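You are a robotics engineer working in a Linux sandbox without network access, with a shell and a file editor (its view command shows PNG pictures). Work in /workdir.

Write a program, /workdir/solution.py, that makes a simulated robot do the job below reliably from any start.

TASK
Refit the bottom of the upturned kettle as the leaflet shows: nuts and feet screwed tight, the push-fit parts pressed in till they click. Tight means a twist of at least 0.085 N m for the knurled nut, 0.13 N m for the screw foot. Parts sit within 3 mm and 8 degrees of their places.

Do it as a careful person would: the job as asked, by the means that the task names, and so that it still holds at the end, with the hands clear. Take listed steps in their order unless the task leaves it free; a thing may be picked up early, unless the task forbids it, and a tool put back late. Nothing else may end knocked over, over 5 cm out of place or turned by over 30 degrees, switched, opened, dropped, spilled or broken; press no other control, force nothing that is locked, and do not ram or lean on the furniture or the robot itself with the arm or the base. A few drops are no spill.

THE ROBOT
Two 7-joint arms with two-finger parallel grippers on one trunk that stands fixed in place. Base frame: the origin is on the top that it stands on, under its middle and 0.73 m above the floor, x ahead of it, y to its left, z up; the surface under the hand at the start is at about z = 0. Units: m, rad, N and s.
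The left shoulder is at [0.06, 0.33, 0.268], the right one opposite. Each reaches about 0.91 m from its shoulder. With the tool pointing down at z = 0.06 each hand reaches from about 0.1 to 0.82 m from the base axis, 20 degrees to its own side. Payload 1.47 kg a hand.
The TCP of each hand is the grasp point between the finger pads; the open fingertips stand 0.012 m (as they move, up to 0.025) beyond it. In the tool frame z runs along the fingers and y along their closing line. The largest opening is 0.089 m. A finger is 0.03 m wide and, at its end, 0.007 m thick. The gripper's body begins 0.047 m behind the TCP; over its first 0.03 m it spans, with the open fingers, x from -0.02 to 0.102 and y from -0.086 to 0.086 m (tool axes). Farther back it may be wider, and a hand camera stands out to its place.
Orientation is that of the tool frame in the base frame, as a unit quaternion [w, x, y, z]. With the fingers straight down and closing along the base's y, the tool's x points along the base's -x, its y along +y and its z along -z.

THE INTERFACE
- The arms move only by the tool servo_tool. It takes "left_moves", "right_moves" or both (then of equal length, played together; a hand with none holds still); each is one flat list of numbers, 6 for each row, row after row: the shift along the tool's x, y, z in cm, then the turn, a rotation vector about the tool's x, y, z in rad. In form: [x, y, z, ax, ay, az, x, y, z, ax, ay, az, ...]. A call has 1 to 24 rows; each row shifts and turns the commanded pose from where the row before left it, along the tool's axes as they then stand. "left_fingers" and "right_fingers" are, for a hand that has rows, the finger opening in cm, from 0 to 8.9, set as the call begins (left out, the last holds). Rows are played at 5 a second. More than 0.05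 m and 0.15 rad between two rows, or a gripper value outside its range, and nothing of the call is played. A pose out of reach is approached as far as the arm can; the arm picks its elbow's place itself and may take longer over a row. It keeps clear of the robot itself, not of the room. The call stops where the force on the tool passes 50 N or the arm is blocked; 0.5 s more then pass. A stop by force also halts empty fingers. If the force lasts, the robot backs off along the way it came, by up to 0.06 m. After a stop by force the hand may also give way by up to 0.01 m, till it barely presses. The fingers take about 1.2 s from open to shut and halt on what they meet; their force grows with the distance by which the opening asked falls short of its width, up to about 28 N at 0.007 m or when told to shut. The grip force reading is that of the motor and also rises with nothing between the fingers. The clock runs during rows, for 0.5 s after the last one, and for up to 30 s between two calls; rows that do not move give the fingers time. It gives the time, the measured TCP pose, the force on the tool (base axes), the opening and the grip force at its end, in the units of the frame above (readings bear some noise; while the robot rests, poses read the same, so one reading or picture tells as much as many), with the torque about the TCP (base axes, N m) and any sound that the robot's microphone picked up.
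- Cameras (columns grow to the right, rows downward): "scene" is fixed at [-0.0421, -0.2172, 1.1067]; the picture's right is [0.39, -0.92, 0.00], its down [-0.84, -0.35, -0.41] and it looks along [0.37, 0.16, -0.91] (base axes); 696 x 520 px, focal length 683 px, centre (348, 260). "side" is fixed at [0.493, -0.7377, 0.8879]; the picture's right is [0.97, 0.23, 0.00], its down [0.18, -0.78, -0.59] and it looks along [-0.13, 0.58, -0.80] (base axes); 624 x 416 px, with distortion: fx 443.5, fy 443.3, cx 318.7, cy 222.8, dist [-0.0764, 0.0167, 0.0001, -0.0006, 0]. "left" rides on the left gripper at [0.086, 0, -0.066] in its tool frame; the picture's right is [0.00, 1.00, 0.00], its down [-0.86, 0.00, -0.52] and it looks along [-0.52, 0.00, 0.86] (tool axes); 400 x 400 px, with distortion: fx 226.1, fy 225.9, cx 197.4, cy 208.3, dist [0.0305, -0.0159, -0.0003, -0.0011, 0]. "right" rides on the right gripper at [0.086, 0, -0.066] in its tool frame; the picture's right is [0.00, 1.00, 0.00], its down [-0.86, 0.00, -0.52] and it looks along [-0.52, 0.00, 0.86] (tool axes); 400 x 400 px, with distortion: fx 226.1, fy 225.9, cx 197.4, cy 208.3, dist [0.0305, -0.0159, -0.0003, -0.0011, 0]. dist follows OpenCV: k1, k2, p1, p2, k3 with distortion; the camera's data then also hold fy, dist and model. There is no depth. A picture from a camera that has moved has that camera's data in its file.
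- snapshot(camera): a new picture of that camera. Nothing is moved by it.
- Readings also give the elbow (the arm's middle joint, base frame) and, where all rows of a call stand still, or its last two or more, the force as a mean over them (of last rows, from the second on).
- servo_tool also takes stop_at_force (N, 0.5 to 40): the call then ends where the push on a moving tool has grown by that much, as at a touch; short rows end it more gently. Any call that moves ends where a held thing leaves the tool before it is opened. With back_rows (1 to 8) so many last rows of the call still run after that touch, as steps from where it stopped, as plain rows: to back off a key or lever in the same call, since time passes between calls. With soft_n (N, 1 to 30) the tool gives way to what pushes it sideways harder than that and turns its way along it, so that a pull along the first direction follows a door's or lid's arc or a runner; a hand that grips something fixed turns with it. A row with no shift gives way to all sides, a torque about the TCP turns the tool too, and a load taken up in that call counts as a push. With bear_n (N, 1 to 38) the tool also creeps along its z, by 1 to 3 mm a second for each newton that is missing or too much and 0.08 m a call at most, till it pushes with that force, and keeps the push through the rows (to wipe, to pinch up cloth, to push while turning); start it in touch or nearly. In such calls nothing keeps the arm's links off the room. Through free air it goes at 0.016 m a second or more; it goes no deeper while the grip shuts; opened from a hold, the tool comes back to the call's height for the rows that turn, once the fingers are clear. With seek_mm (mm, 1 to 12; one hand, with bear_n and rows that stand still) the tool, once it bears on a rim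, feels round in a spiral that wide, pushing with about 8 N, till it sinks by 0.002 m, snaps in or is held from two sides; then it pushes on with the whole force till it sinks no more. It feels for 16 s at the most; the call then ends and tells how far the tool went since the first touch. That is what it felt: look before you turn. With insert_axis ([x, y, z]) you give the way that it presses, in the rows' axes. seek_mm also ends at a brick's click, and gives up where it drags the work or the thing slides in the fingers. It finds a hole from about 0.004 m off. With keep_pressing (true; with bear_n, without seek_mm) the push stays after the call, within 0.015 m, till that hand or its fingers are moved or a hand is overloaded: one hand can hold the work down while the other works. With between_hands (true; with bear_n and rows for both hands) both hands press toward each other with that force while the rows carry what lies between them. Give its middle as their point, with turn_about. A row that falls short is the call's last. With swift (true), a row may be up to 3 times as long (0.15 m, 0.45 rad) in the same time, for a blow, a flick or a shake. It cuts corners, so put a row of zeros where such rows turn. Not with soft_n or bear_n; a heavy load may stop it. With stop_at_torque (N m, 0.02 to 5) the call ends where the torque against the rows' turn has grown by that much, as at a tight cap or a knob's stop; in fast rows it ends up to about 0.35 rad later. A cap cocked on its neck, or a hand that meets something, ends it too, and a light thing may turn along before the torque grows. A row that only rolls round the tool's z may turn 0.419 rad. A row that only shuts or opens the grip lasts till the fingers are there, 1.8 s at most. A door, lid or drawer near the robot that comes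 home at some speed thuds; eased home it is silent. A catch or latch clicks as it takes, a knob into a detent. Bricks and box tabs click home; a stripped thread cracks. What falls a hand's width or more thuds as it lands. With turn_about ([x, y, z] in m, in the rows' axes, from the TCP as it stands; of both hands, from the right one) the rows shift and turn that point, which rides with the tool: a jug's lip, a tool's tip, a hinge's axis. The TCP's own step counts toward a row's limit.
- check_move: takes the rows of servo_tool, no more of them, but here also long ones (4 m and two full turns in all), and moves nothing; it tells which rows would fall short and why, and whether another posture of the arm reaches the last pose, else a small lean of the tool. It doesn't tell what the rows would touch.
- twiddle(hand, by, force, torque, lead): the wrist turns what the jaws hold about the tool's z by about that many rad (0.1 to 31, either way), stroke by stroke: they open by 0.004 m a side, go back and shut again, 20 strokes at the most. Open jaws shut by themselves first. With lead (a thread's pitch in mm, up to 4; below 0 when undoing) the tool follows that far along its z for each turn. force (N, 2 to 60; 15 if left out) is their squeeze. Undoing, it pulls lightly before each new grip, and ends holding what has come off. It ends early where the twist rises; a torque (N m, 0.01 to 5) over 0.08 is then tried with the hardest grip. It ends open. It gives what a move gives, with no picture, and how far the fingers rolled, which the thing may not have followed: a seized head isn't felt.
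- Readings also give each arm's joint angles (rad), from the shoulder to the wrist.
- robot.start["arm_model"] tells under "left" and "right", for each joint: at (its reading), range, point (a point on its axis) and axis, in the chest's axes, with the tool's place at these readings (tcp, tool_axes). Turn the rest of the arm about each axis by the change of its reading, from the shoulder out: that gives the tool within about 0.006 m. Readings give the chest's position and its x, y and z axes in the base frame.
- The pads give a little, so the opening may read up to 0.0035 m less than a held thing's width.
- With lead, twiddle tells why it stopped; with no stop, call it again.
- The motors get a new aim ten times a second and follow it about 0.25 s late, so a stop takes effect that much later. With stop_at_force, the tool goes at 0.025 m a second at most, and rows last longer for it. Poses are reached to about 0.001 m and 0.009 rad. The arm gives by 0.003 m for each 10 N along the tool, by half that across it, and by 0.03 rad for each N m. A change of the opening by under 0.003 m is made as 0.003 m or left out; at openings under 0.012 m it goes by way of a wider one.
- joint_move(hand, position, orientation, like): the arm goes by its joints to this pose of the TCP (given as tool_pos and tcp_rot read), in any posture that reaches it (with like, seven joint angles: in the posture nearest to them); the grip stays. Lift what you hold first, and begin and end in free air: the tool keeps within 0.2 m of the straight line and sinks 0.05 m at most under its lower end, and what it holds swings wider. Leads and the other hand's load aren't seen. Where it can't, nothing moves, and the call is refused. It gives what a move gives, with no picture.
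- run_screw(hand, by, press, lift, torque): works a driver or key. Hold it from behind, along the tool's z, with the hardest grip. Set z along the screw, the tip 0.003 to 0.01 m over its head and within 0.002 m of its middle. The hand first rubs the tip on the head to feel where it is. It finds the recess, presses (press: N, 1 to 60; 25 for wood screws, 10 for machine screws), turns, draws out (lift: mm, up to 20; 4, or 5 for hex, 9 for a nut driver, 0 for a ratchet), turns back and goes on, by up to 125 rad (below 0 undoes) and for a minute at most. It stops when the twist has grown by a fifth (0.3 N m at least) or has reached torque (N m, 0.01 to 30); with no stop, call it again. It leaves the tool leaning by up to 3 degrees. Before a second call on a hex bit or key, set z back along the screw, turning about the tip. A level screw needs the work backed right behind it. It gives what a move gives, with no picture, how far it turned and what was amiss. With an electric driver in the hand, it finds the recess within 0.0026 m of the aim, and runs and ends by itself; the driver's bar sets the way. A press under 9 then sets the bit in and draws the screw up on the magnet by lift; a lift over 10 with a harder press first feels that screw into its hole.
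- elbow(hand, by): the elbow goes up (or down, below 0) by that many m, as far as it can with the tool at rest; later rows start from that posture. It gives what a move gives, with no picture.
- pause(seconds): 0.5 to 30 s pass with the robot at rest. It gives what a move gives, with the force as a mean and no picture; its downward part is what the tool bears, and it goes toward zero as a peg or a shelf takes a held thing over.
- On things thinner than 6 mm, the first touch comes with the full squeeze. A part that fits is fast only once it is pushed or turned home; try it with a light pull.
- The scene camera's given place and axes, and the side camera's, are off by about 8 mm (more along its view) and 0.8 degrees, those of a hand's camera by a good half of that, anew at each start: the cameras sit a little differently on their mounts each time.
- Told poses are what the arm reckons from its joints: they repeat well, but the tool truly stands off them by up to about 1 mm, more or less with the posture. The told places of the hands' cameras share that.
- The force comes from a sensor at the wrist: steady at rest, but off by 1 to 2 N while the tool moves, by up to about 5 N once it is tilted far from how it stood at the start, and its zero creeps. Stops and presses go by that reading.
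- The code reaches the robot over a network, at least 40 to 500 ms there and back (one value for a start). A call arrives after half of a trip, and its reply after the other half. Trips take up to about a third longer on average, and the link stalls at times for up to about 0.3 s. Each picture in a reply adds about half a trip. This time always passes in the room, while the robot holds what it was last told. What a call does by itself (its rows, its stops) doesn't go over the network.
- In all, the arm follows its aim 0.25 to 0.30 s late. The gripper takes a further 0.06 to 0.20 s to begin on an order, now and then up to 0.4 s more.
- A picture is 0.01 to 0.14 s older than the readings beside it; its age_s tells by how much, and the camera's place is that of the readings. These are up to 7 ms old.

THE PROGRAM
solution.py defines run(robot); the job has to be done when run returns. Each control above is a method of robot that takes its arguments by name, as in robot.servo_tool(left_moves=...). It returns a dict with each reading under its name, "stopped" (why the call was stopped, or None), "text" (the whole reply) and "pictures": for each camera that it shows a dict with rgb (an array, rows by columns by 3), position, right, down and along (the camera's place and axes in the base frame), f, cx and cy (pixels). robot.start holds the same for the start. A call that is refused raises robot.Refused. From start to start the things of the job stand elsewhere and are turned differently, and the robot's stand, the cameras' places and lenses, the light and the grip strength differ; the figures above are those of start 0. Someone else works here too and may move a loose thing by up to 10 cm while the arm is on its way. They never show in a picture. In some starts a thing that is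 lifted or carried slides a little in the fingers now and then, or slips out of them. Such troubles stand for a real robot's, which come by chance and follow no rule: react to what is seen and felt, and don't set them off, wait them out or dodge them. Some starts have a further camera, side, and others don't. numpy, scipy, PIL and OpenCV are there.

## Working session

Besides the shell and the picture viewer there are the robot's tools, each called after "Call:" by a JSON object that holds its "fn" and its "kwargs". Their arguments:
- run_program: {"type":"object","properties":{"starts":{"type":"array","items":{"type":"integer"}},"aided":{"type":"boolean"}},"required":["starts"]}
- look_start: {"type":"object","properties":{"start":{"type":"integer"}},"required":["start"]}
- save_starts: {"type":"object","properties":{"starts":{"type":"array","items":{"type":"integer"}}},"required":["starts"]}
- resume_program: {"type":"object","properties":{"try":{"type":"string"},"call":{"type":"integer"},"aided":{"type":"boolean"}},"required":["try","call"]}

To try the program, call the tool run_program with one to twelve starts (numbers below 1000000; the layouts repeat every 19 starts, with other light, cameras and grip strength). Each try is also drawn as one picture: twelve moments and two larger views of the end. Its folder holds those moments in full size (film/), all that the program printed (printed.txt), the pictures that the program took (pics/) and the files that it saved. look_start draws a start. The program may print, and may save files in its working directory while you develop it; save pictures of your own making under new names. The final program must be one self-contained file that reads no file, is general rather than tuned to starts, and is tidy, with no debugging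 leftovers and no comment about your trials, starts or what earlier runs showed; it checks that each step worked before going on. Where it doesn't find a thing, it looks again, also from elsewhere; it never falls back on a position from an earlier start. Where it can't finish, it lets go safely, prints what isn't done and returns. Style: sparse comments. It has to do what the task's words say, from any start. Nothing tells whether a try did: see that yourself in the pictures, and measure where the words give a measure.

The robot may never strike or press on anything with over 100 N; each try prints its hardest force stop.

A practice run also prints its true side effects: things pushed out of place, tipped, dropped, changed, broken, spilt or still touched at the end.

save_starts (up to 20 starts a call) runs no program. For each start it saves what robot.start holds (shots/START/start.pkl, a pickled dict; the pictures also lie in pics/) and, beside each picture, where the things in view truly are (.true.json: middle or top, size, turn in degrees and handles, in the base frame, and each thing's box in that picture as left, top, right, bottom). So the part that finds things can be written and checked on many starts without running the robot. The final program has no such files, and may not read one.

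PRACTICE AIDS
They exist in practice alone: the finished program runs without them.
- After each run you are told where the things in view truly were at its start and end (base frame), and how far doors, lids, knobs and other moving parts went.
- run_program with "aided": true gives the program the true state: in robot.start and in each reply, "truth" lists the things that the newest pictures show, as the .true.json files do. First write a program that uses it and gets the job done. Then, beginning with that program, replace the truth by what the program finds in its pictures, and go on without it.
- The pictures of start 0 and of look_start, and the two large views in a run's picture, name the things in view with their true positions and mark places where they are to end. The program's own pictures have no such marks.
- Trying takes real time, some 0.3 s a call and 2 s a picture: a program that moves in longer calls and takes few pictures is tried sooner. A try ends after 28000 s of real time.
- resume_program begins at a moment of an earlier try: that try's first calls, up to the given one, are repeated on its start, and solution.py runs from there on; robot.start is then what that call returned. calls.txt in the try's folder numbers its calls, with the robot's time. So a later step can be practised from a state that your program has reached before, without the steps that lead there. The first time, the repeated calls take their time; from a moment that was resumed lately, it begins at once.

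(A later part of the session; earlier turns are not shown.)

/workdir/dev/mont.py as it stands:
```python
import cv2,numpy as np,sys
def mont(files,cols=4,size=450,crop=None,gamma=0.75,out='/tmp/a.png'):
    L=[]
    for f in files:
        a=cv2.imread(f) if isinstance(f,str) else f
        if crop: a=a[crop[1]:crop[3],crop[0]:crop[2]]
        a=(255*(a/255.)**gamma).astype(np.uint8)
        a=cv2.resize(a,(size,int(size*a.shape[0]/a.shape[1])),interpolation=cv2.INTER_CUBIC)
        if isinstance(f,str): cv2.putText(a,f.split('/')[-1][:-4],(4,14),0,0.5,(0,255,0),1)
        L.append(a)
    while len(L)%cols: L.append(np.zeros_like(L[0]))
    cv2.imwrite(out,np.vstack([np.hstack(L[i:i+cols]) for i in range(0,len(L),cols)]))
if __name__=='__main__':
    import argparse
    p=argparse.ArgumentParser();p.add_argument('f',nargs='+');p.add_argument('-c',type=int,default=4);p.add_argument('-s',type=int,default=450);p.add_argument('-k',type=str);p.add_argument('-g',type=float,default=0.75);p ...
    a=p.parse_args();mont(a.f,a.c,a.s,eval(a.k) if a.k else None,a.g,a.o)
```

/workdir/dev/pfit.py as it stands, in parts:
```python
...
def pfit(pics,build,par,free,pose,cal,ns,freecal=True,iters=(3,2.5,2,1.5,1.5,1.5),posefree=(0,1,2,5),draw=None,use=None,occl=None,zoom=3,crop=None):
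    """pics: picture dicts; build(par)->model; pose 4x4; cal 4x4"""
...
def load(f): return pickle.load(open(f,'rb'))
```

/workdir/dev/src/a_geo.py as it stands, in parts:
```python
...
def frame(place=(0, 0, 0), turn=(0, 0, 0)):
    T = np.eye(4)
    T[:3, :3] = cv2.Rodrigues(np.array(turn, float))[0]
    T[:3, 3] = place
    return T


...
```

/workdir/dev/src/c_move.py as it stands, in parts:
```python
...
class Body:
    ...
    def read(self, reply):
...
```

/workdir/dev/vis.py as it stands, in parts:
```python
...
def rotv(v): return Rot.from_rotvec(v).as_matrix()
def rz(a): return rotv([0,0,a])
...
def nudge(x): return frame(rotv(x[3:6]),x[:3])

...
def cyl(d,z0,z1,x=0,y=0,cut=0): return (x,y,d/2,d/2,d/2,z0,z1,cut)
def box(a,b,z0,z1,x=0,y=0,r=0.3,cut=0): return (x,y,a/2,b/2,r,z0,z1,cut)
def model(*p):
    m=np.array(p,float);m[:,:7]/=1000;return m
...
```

View /tmp/a.png

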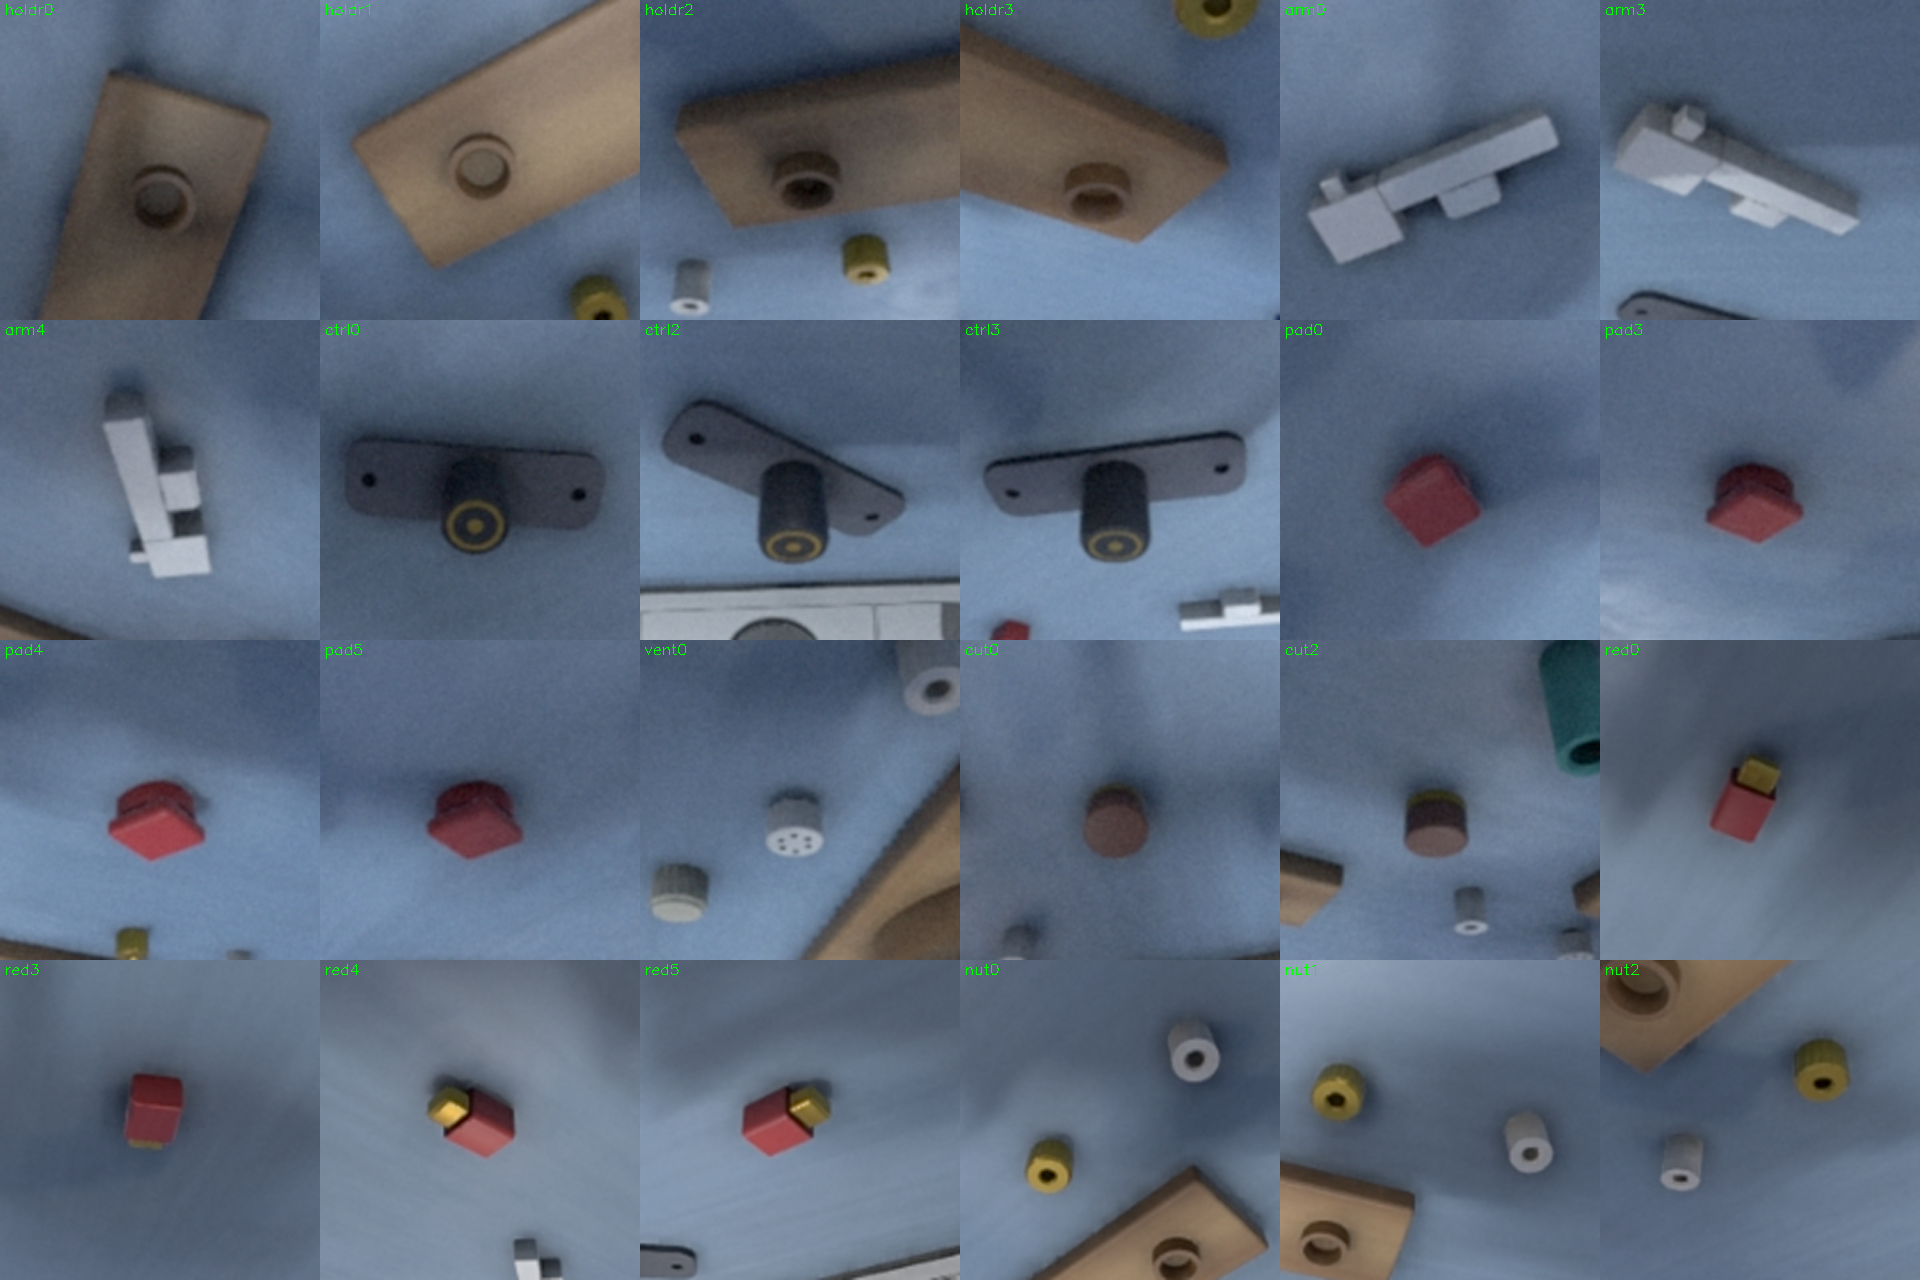

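View /tmp/b.png

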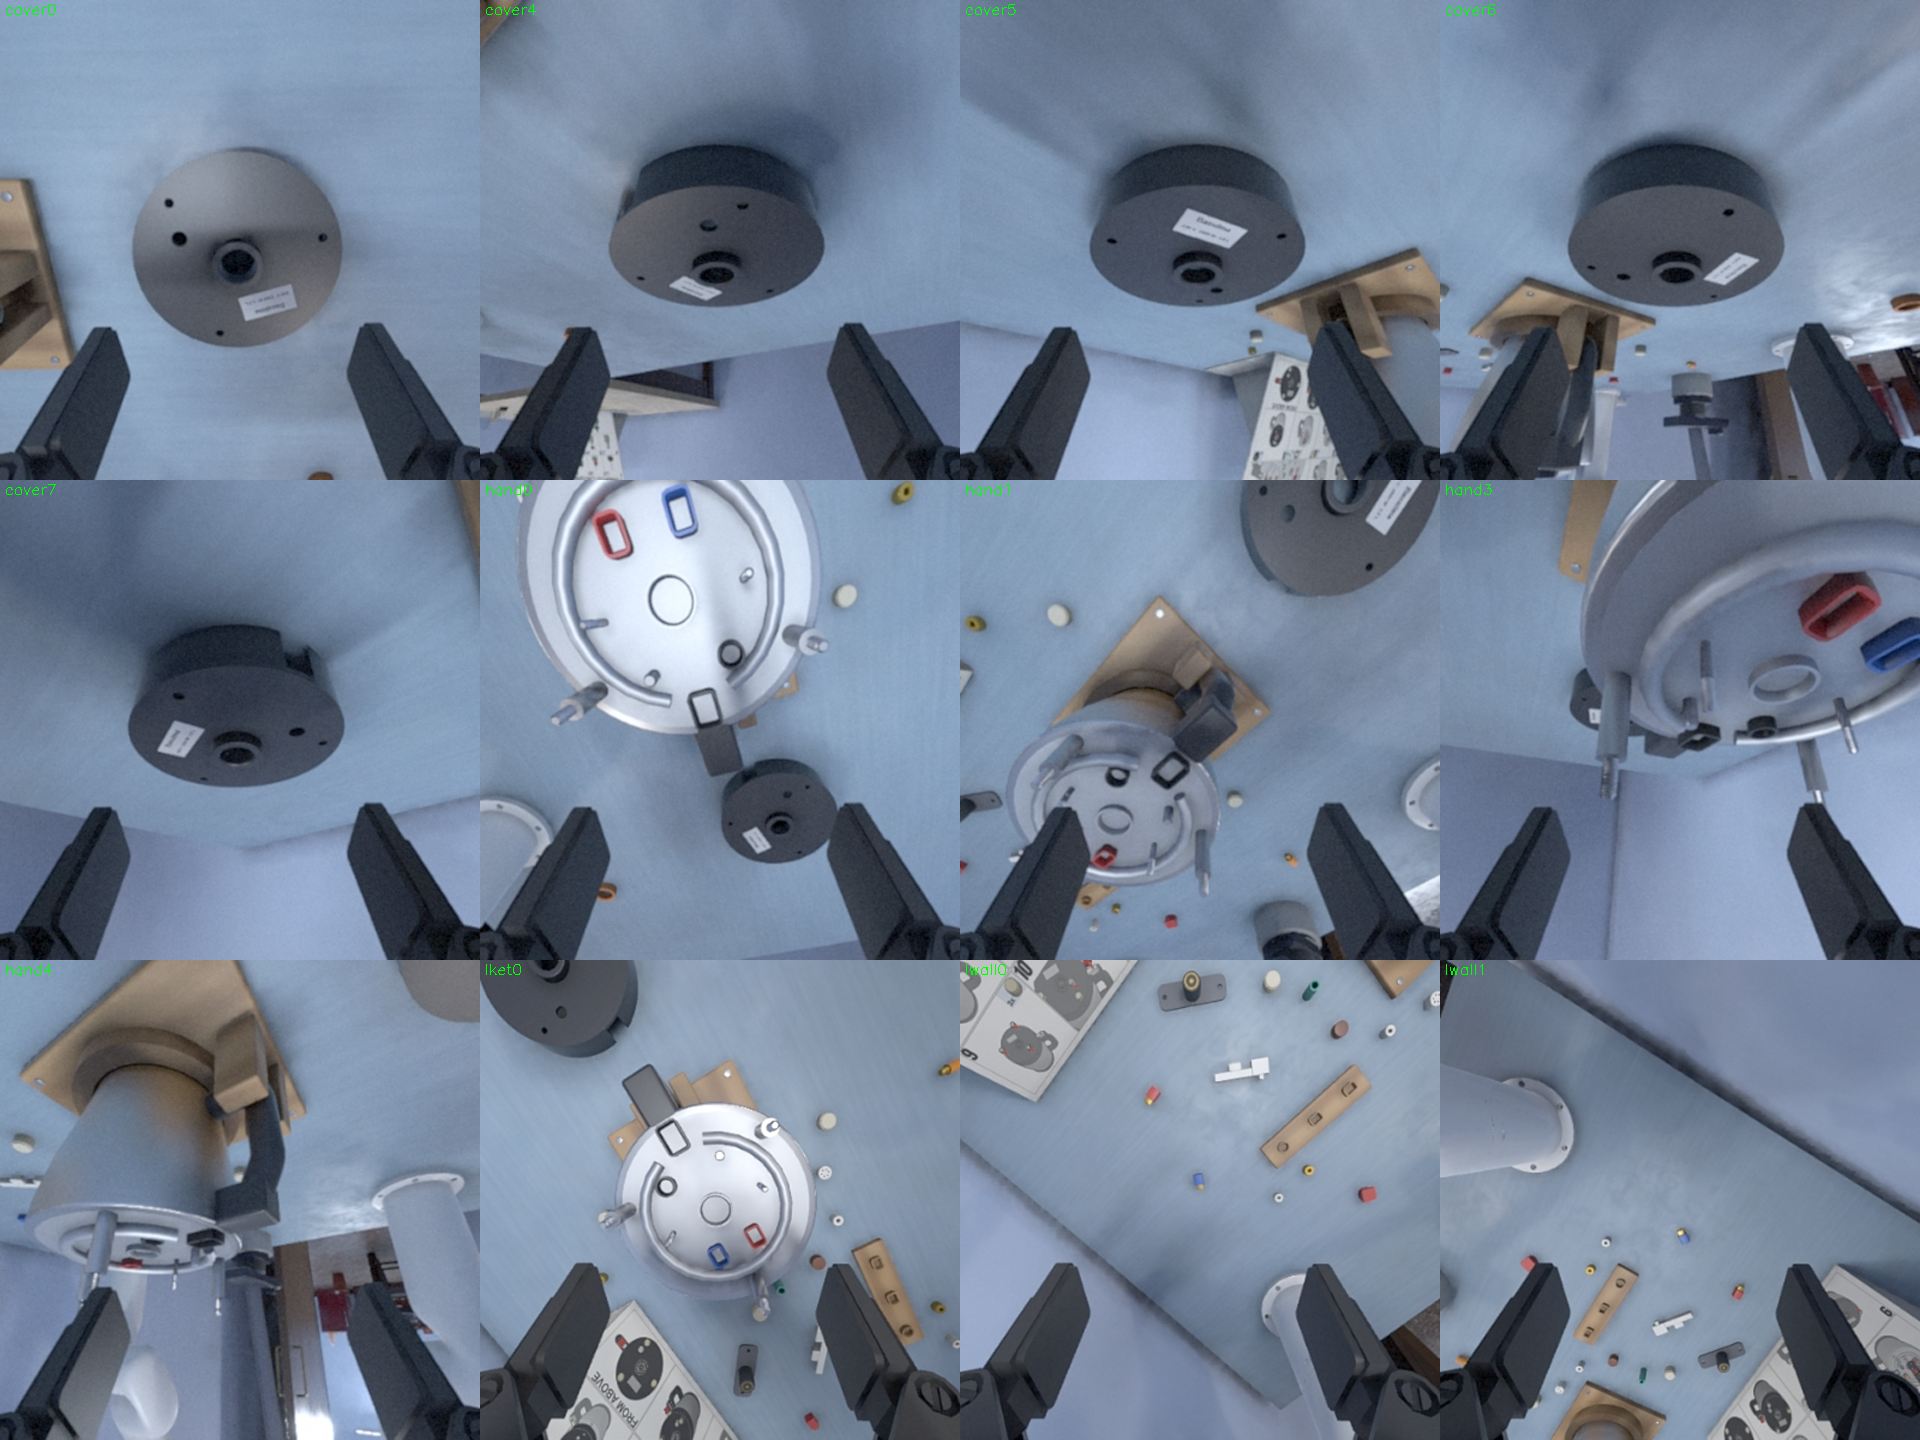

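```bash
cd /workdir/dev; cat > t8.py <<'E'
from pfit import *
import glob
exec(open('t2.py').read().split('def build')[1].split('par,pose,cal=pfit')[0].join(['def build','']))
par,kpose,calR=load('k1.pkl')
def P(n,run='007'): return [load(f) for f in sorted(glob.glob(f'../runs/{run}_start0/{n}[0-9].pkl'))]
from scipy.optimize import minimize
L=P('lket')
best=None
for d in ([0,0,0],[.005,0,0],[-.005,0,0],[0,.005,0],[0,-.005,0]):
    _,_,c=pfit(L,build,par,[],kpose,nudge(np.r_[d,0,0,0]),ns,use=use,iters=(7,5,4,3,2,1.5),posefree=())
    e=np.mean(np.abs(np.concatenate(pfit.raw))<0.5);print(e)
    if best is None or e>best[0]: best=(e,c)
_,_,calL=pfit(L,build,par,[],kpose,best[1],ns,use=use,iters=(2,1.5,1.5),draw=[0,2],crop=280)
pickle.dump((calL,calR),open('cal0.pkl','wb'))
cv2.imwrite('/tmp/a.png',np.hstack(pfit.ims))
E
time python3 t8.py
```

```text
rms 0.2523057710669819 {}
pose [ 0.40485 -0.12038  0.15467] [  0.     0.   -89.98] cal [ 2.96  0.73 -1.01] [-0.19 -0.29 -0.19]
0.666191155492154
rms 0.2513017172924454 {}
pose [ 0.40485 -0.12038  0.15467] [  0.     0.   -89.98] cal [ 2.98  0.74 -1.01] [-0.18 -0.3  -0.2 ]
0.666191155492154
rms 0.2595059163377375 {}
pose [ 0.40485 -0.12038  0.15467] [  0.     0.   -89.98] cal [-2.11  2.35 -0.82] [ 0.29  0.46 -0.18]
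0.32490769667708036
rms 0.2540170682963847 {}
pose [ 0.40485 -0.12038  0.15467] [  0.     0.   -89.98] cal [ 2.96  0.77 -1.02] [-0.18 -0.29 -0.19]
0.6689497716894978
rms 0.25206797498544026 {}
pose [ 0.40485 -0.12038  0.15467] [  0.     0.   -89.98] cal [ 2.84  0.61 -0.99] [-0.22 -0.26 -0.19]
0.6667617689015692
rms 0.22415921143716885 {}
pose [ 0.40501 -0.12038  0.1546 ] [  0.     0.   -88.76] cal [ 2.15  0.57 -0.94] [-0.22 -0.06 -1.42]
real	0m35.745s
user	0m52.461s
sys	0m0.080s
```

```bash
cd /workdir/dev; cat > t9.py <<'E'
import os;os.environ['OMP_NUM_THREADS']='1';os.environ['OPENBLAS_NUM_THREADS']='1'
from pfit import *
from mont import mont
import glob
par,kpose,calR=load('k1.pkl')
calL=frame(rotv(np.radians([-.18,-.29,-.19])),[.00296,.00074,-.00101]);pickle.dump((calL,calR),open('cal0.pkl','wb'))
def P(n,run='007'): return [load(f) for f in sorted(glob.glob(f'../runs/{run}_start0/{n}[0-9].pkl'))]
ims=[]
def fit(name,pics,cal,f,par,pose,ns,crop=80,posefree=(0,1,5),draw=(0,-1),fixed=(),use=None):
    print('==',name)
    b=lambda p:model(*f(type('o',(),p)))
    _,pose,_=pfit(pics,b,par,[],pose,cal,ns,freecal=False,iters=(4,3,2),posefree=posefree,use=use)
    par,pose,_=pfit(pics,b,par,[k for k in par if k not in fixed],pose,cal,ns,freecal=False,iters=(2.5,2,1.5,1.5),posefree=posefree,draw=draw,crop=crop,zoom=int(480/crop),use=use)
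    ims.extend([cv2.resize(i,(480,480)) for i in pfit.ims]);return par,pose
d=np.radians
if __name__=='__main__':
  fit('holder',P('hold')+P('holdr'),calR,lambda g:[box(g.L,g.W,0,g.H,r=1),box(g.a,g.b,g.H,g.h,-g.p,0,3),box(g.ai,g.bi,g.H,g.h+.01,-g.p,0,1,1),box(g.a,g.b,g.H,g.h,0,0,3),box(g.ai,g.bi,g.H,g.h+.01,0,0,1,1),cyl(g.D,g.H,g.h,g.p),cyl(g.Di,g.H,g.h+.01,g.p,0,1)],dict(L=165,W=40,H=8,a=17,b=13,ai=13,bi=9,h=13,p=55,D=15,Di=11),frame(rz(d(88.5)),[.279,.127,0]),[60]+[20]*6,crop=240,draw=(0,4))
  fit('ctrl',P('ctrl'),calR,lambda g:[box(g.W,g.L,0,g.t,r=g.r),cyl(g.D,g.t,g.H),cyl(g.d,0,g.t+.01,0,g.p,1),cyl(g.d,0,g.t+.01,0,-g.p,1),cyl(g.b,g.H-.01,g.H+.01,cut=1)],dict(W=28,L=86,t=2,r=7,D=20,H=29,d=5,p=35,b=15),frame(rz(d(-36)),[.505,.136,0]),[60,30,10,10,0],crop=120)
  fit('pad',P('pad'),calR,lambda g:[cyl(g.D,0,g.h),box(g.W,g.W,g.h,g.H,r=1.5)],dict(D=19,h=8,W=20,H=12),frame(rz(d(155)),[.14,.134,0]),[30,40],crop=60)
  fit('cut',P('cut'),calR,lambda g:[cyl(g.d,0,g.h),cyl(g.D,g.h,g.H)],dict(d=17.5,h=3,D=18,H=13),frame(rz(0),[.341,.034,0]),[30,30],crop=60,posefree=(0,1),draw=(0,2))
  fit('cover',P('cover'),calR,lambda g:[cyl(g.D,0,g.h),cyl(g.B,g.h,g.H),cyl(g.b,20,g.H+.01,cut=1),cyl(g.v,30,g.h+.01,g.vu,g.vv,1),box(20,g.n,-1,g.nh,70,0,cut=1)]+[cyl(g.d,30,g.h+.01,g.R*np.cos(a),g.R*np.sin(a),1) for a in d([60,180,300])],dict(D=147,h=35,B=32,H=44,b=23,v=10,vu=31,vv=-21,d=6,R=61,n=24,nh=25),frame(rz(d(106)),[.434,-.388,0]),[80,30,20,12,20,10,10,10],crop=240,draw=(0,7))
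  mont(ims,4,480,gamma=.7)
E
time python3 t9.py
```

```text
== holder
rms 0.2734772838887454 {}
pose [0.27935 0.12627 0.     ] [ 0.    0.   87.92] cal [-0.32 -6.21  3.97] [0.27 0.11 0.81]
rms 0.1550938866832971 {'L': 164.8, 'W': 39.31, 'H': 9.16, 'a': 17.8, 'b': 12.49, 'ai': 11.71, 'bi': 7.79, 'h': 13.51, 'p': 55.15, 'D': 14.65, 'Di': 11.72}
pose [0.27943 0.12605 0.     ] [ 0.    0.   87.93] cal [-0.32 -6.21  3.97] [0.27 0.11 0.81]
== ctrl
rms 0.37344760714086406 {}
pose [0.50467 0.13581 0.     ] [  0.     0.   -36.19] cal [-0.32 -6.21  3.97] [0.27 0.11 0.81]
rms 0.16923124231313316 {'W': 27.62, 'L': 85.55, 't': 3.71, 'r': 7.32, 'D': 20.77, 'H': 28.51, 'd': 4.57, 'p': 35.03, 'b': 15.0}
pose [0.50478 0.13569 0.     ] [  0.     0.   -35.88] cal [-0.32 -6.21  3.97] [0.27 0.11 0.81]
== pad
rms 0.47926575779359154 {}
pose [0.13938 0.1334  0.     ] [  0.     0.   151.87] cal [-0.32 -6.21  3.97] [0.27 0.11 0.81]
rms 0.22613133429160806 {'D': 20.27, 'h': 7.58, 'W': 19.12, 'H': 11.12}
pose [0.13952 0.13384 0.     ] [  0.     0.   155.72] cal [-0.32 -6.21  3.97] [0.27 0.11 0.81]
== cut
rms 0.45632844036621334 {}
pose [0.3412  0.03314 0.     ] [0. 0. 0.] cal [-0.32 -6.21  3.97] [0.27 0.11 0.81]
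rms 0.24704943365745066 {'d': 16.64, 'h': 0.73, 'D': 17.35, 'H': 12.87}
pose [0.34137 0.03325 0.     ] [0. 0. 0.] cal [-0.32 -6.21  3.97] [0.27 0.11 0.81]
== cover
rms 0.3046804448542214 {}
pose [ 0.43388 -0.38859  0.     ] [  0.     0.   106.37] cal [-0.32 -6.21  3.97] [0.27 0.11 0.81]
rms 0.1706416154698722 {'D': 146.3, 'h': 35.07, 'B': 35.3, 'H': 44.01, 'b': 24.17, 'v': 10.61, 'vu': 31.25, 'vv': -21.35, 'd': 5.63, 'R': 60.91, 'n': 18.84, 'nh': 26.91}
pose [ 0.4338  -0.38849  0.     ] [  0.     0.   106.37] cal [-0.32 -6.21  3.97] [0.27 0.11 0.81]
real	0m15.332s
user	0m15.225s
sys	0m0.160s
```

View /tmp/a.png

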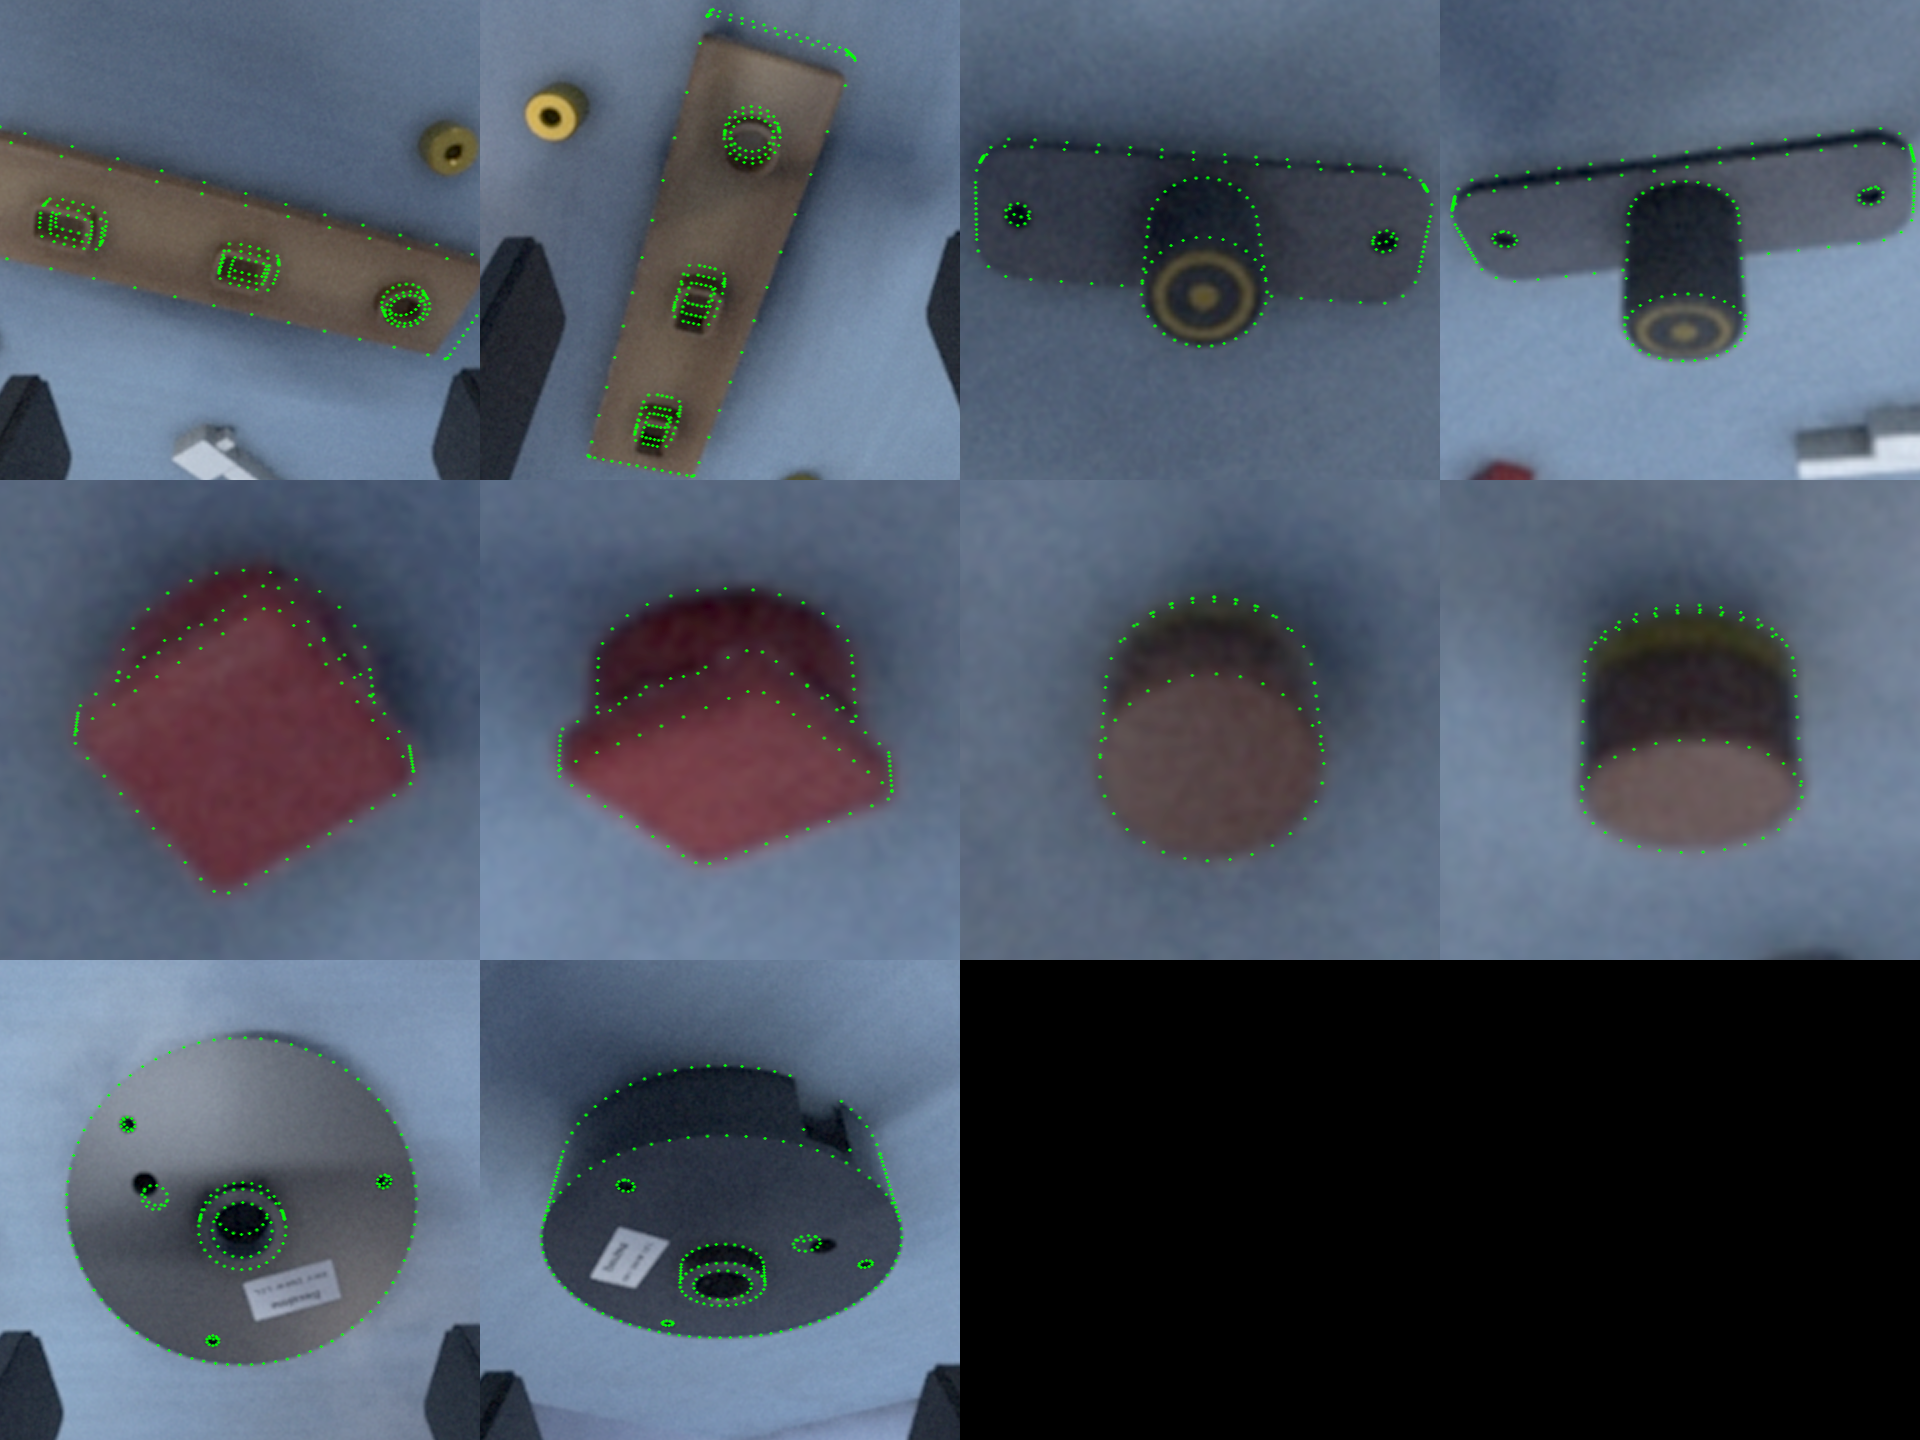

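```bash
cd /workdir/dev; cat > t10.py <<'E'
from t9 import *
fit('holder',P('hold')+P('holdr'),calR,lambda g:[box(g.L,g.W,0,g.H,g.o,r=1),box(g.a,g.b,g.H,g.h,-g.p,0,3),box(g.ai,g.bi,g.H,g.h+.01,-g.p,0,1,1),box(g.a,g.b,g.H,g.h,0,0,3),box(g.ai,g.bi,g.H,g.h+.01,0,0,1,1),cyl(g.D,g.H,g.h,g.p),cyl(g.Di,g.H,g.h+.01,g.p,0,1)],dict(L=159,o=-2.5,W=39.4,H=9.2,a=17.5,b=13.5,ai=13,bi=9,h=16,p=55,D=15.5,Di=11.5),frame(rz(d(88)),[.2794,.1262,0]),[60]+[20]*6,crop=120,draw=(0,4,6))
fit('cover',P('cover'),calR,lambda g:[cyl(g.D,0,g.h),cyl(g.B,g.h,g.H),cyl(g.b,20,g.H+.01,cut=1),cyl(g.v,30,g.h+.01,g.vu,g.vv,1),box(g.la,g.lb,g.h-.1,g.h+.01,g.lu,g.lv,cut=1)]+[cyl(g.d,30,g.h+.01,g.R*np.cos(a),g.R*np.sin(a),1) for a in d([60,180,300])],dict(D=146.3,h=35,B=34,H=44,b=24,v=10,vu=34,vv=-28,d=6,R=61,la=40,lb=22,lu=-12,lv=41),frame(rz(d(106.3)),[.4338,-.3885,0]),[80,30,20,12,20,10,10,10],crop=240,draw=(0,))
lie=lambda yaw,c,h:frame(rz(d(yaw)),c)@frame(rotv([np.pi/2,0,0]))@frame(p=[0,0,-h/2000])
for sg in(1,):
  fit('arm',P('arm'),calR,lambda g:[box(g.x1+36,g.t,g.b0,g.b1,(g.x1-36)/2,r=.5),box(36-g.x1,g.T,g.e0,g.e1,(g.x1+36)/2,r=.5),box(g.pa,g.pb,g.p0,g.b0,g.px,r=.5),box(g.ta,g.tb,g.e1,g.t1,g.tx,r=.5)],dict(x1=15,t=10,T=10,b0=10,b1=18.5,e0=0,e1=19,pa=16,pb=10,p0=1,px=-9,ta=6,tb=6,t1=25,tx=26),lie(-126,[.394,.155,.005],25),[40,30,20,20],crop=120,draw=(0,1,3,4),posefree=(0,2,4))
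fit('link',P('red'),calL,lambda g:[box(g.a,g.b,g.h,g.H,r=1),box(g.c,g.e,g.z,g.h,r=1)],dict(a=14,b=12,h=8,H=23,c=10,e=6,z=0),lie(6,[.459,.261,.006],23),[30,30],crop=60,draw=(0,4),posefree=(0,4))
fit('pilot',P('pilot','006'),calR,lambda g:[cyl(g.D,g.h,g.H),cyl(g.d,g.z,g.h)],dict(D=12,h=8,H=24,d=8,z=0),lie(177+90,[.111,-.103,.006],24),[30,30],crop=60,draw=(0,1),posefree=(0,4))
fit('nut',P('nut'),calL,lambda g:[cyl(g.D,0,g.H),cyl(g.d,0,g.H+.01,cut=1)],dict(D=14,H=11,d=5),frame(p=[.229,.173,0]),[30,15],crop=60,draw=(2,),posefree=(0,1))
fit('spacer',P('nut'),calL,lambda g:[cyl(g.D,0,g.H),cyl(g.d,0,g.H+.01,cut=1)],dict(D=12,H=14,d=5),frame(p=[.23,.23,0]),[30,15],crop=60,draw=(2,),posefree=(0,1))
fit('vent',P('vent')+P('cut')+P('vent','006')[:1],calR,lambda g:[cyl(g.D,g.h,g.H),cyl(g.d,0,g.h)],dict(D=16,H=14,d=10,h=5),frame(p=[.2845,-.068,0]),[30,15],crop=60,draw=(0,),posefree=(0,1))
fit('foot',P('vent')+P('ctrl')*0+P('vent','006')[:1]+P('cut'),calR,lambda g:[cyl(g.D,0,g.h),cyl(g.d,g.h,g.H)],dict(D=19,H=14.5,d=17,h=12),frame(p=[.257,-.121,0]),[30,30],crop=60,draw=(0,),posefree=(0,1))
fit('pipe',P('pipe','006'),calL,lambda g:[cyl(g.D,0,g.H),cyl(g.d,0,g.H+.01,cut=1)],dict(D=12,H=26,d=7),frame(p=[.4,.036,0]),[30,15],crop=60,draw=(1,),posefree=(0,1))
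fit('seal',P('seal'),calR,lambda g:[cyl(g.D,0,g.H),cyl(g.d,-1,g.H+.01,cut=1)],dict(D=31,H=11,d=23),frame(p=[.143,-.482,0]),[30,30],crop=80,draw=(0,1),posefree=(0,1))
mont(ims,5,380,gamma=.7)
E
time python3 t10.py | grep -v "^rms.*{}" | cut -c1-260
```

```text
== holder
pose [0.27936 0.12568 0.     ] [ 0.    0.   87.91] cal [-0.32 -6.21  3.97] [0.27 0.11 0.81]
rms 0.1835379852055195 {'L': 159.22, 'o': -1.86, 'W': 39.29, 'H': 9.04, 'a': 17.62, 'b': 13.79, 'ai': 14.54, 'bi': 9.73, 'h': 16.07, 'p': 54.97, 'D': 15.14, 'Di': 12.51}
pose [0.27936 0.12508 0.     ] [ 0.    0.   87.91] cal [-0.32 -6.21  3.97] [0.27 0.11 0.81]
== cover
pose [ 0.43383 -0.38852  0.     ] [  0.     0.   106.32] cal [-0.32 -6.21  3.97] [0.27 0.11 0.81]
rms 0.18642885020503266 {'D': 146.24, 'h': 35.17, 'B': 35.36, 'H': 44.03, 'b': 24.21, 'v': 10.15, 'vu': 32.95, 'vv': -27.88, 'd': 5.63, 'R': 60.89, 'la': 40.24, 'lb': 20.36, 'lu': -11.98, 'lv': 37.88}
pose [ 0.4338  -0.38849  0.     ] [  0.     0.   106.36] cal [-0.32 -6.21  3.97] [0.27 0.11 0.81]
== arm
pose [0.40391 0.14699 0.005  ] [ 48.28 -94.87 -94.87] cal [-0.32 -6.21  3.97] [0.27 0.11 0.81]
rms 0.2163455247091243 {'x1': 15.06, 't': 9.32, 'T': 9.4, 'b0': 9.77, 'b1': 19.07, 'e0': 0.41, 'e1': 18.98, 'pa': 16.6, 'pb': 8.34, 'p0': 0.19, 'px': -8.14, 'ta': 5.95, 'tb': 5.47, 't1': 24.84, 'tx': 25.96}
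pose [0.40405 0.1468  0.005  ] [ 48.05 -95.1  -95.1 ] cal [-0.32 -6.21  3.97] [0.27 0.11 0.81]
== link
pose [0.45763 0.27242 0.006  ] [89.93  4.14  4.14] cal [ 2.96  0.74 -1.01] [-0.18 -0.29 -0.19]
rms 0.22221943643981074 {'a': 13.28, 'b': 11.08, 'h': 7.74, 'H': 23.19, 'c': 9.65, 'e': 5.95, 'z': 0.66}
pose [0.45762 0.27242 0.006  ] [89.92  4.46  4.46] cal [ 2.96  0.74 -1.01] [-0.18 -0.29 -0.19]
== pilot
pose [ 0.12296 -0.10402  0.006  ] [ 67.37 -72.18 -72.18] cal [-0.32 -6.21  3.97] [0.27 0.11 0.81]
rms 0.19429801618472228 {'D': 11.77, 'h': 7.09, 'H': 24.71, 'd': 7.9, 'z': -0.11}
pose [ 0.12296 -0.10399  0.006  ] [ 67.7 -71.7 -71.7] cal [-0.32 -6.21  3.97] [0.27 0.11 0.81]
== nut
pose [0.22953 0.17274 0.     ] [0. 0. 0.] cal [ 2.96  0.74 -1.01] [-0.18 -0.29 -0.19]
rms 0.2599047686895365 {'D': 13.69, 'H': 10.24, 'd': 4.69}
pose [0.22929 0.17289 0.     ] [0. 0. 0.] cal [ 2.96  0.74 -1.01] [-0.18 -0.29 -0.19]
== spacer
pose [0.23011 0.23021 0.     ] [0. 0. 0.] cal [ 2.96  0.74 -1.01] [-0.18 -0.29 -0.19]
rms 0.1102269994365416 {'D': 12.06, 'H': 14.03, 'd': 4.56}
pose [0.23011 0.23021 0.     ] [0. 0. 0.] cal [ 2.96  0.74 -1.01] [-0.18 -0.29 -0.19]
== ventTraceback (most recent call last):
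  File "/workdir/dev/t10.py", line 11, in <module>
    fit('vent',P('vent')+P('cut')+P('vent','006')[:1],calR,lambda g:[cyl(g.D,g.h,g.H),cyl(g.d,0,g.h)],dict(D=16,H=14,d=10,h=5),frame(p=[.2845,-.068,0]),[30,15],crop=60,draw=(0,),posefree=(0,1))
    ~~~^^^^^^^^^^^^^^^^^^^^^^^^^^^^^^^^^^^^^^^^^^^^^^^^^^^^^^^^^^^^^^^^^^^^^^^^^^^^^^^^^^^^^^^^^^^^^^^^^^^^^^^^^^^^^^^^^^^^^^^^^^^^^^^^^^^^^^^^^^^^^^^^^^^^^^^^^^^^^^^^^^^^^^^^^^^^^^^^^^^^^^^^^^
  File "/workdir/dev/t9.py", line 12, in fit
    _,pose,_=pfit(pics,b,par,[],pose,cal,ns,freecal=False,iters=(4,3,2),posefree=posefree,use=use)
             ~~~~^^^^^^^^^^^^^^^^^^^^^^^^^^^^^^^^^^^^^^^^^^^^^^^^^^^^^^^^^^^^^^^^^^^^^^^^^^^^^^^^^
  File "/workdir/dev/pfit.py", line 15, in pfit
    off,g=find_edges(v,uv[ok],n[ok],reach)
          ~~~~~~~~~~^^^^^^^^^^^^^^^^^^^^^^
  File "/workdir/dev/vis.py", line 78, in find_edges
    pr=pr+cv2.remap(v.soft,g[...,0],g[...,1],cv2.INTER_CUBIC,borderMode=cv2.BORDER_REPLICATE)/3
          ~~~~~~~~~^^^^^^^^^^^^^^^^^^^^^^^^^^^^^^^^^^^^^^^^^^^^^^^^^^^^^^^^^^^^^^^^^^^^^^^^^^
cv2.error: OpenCV(4.12.0) /io/opencv/modules/imgproc/src/imgwarp.cpp:1703: error: (-215:Assertion failed) !_map1.empty() in function 'remap'


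real	0m20.592s
user	0m20.517s
sys	0m0.140s
```

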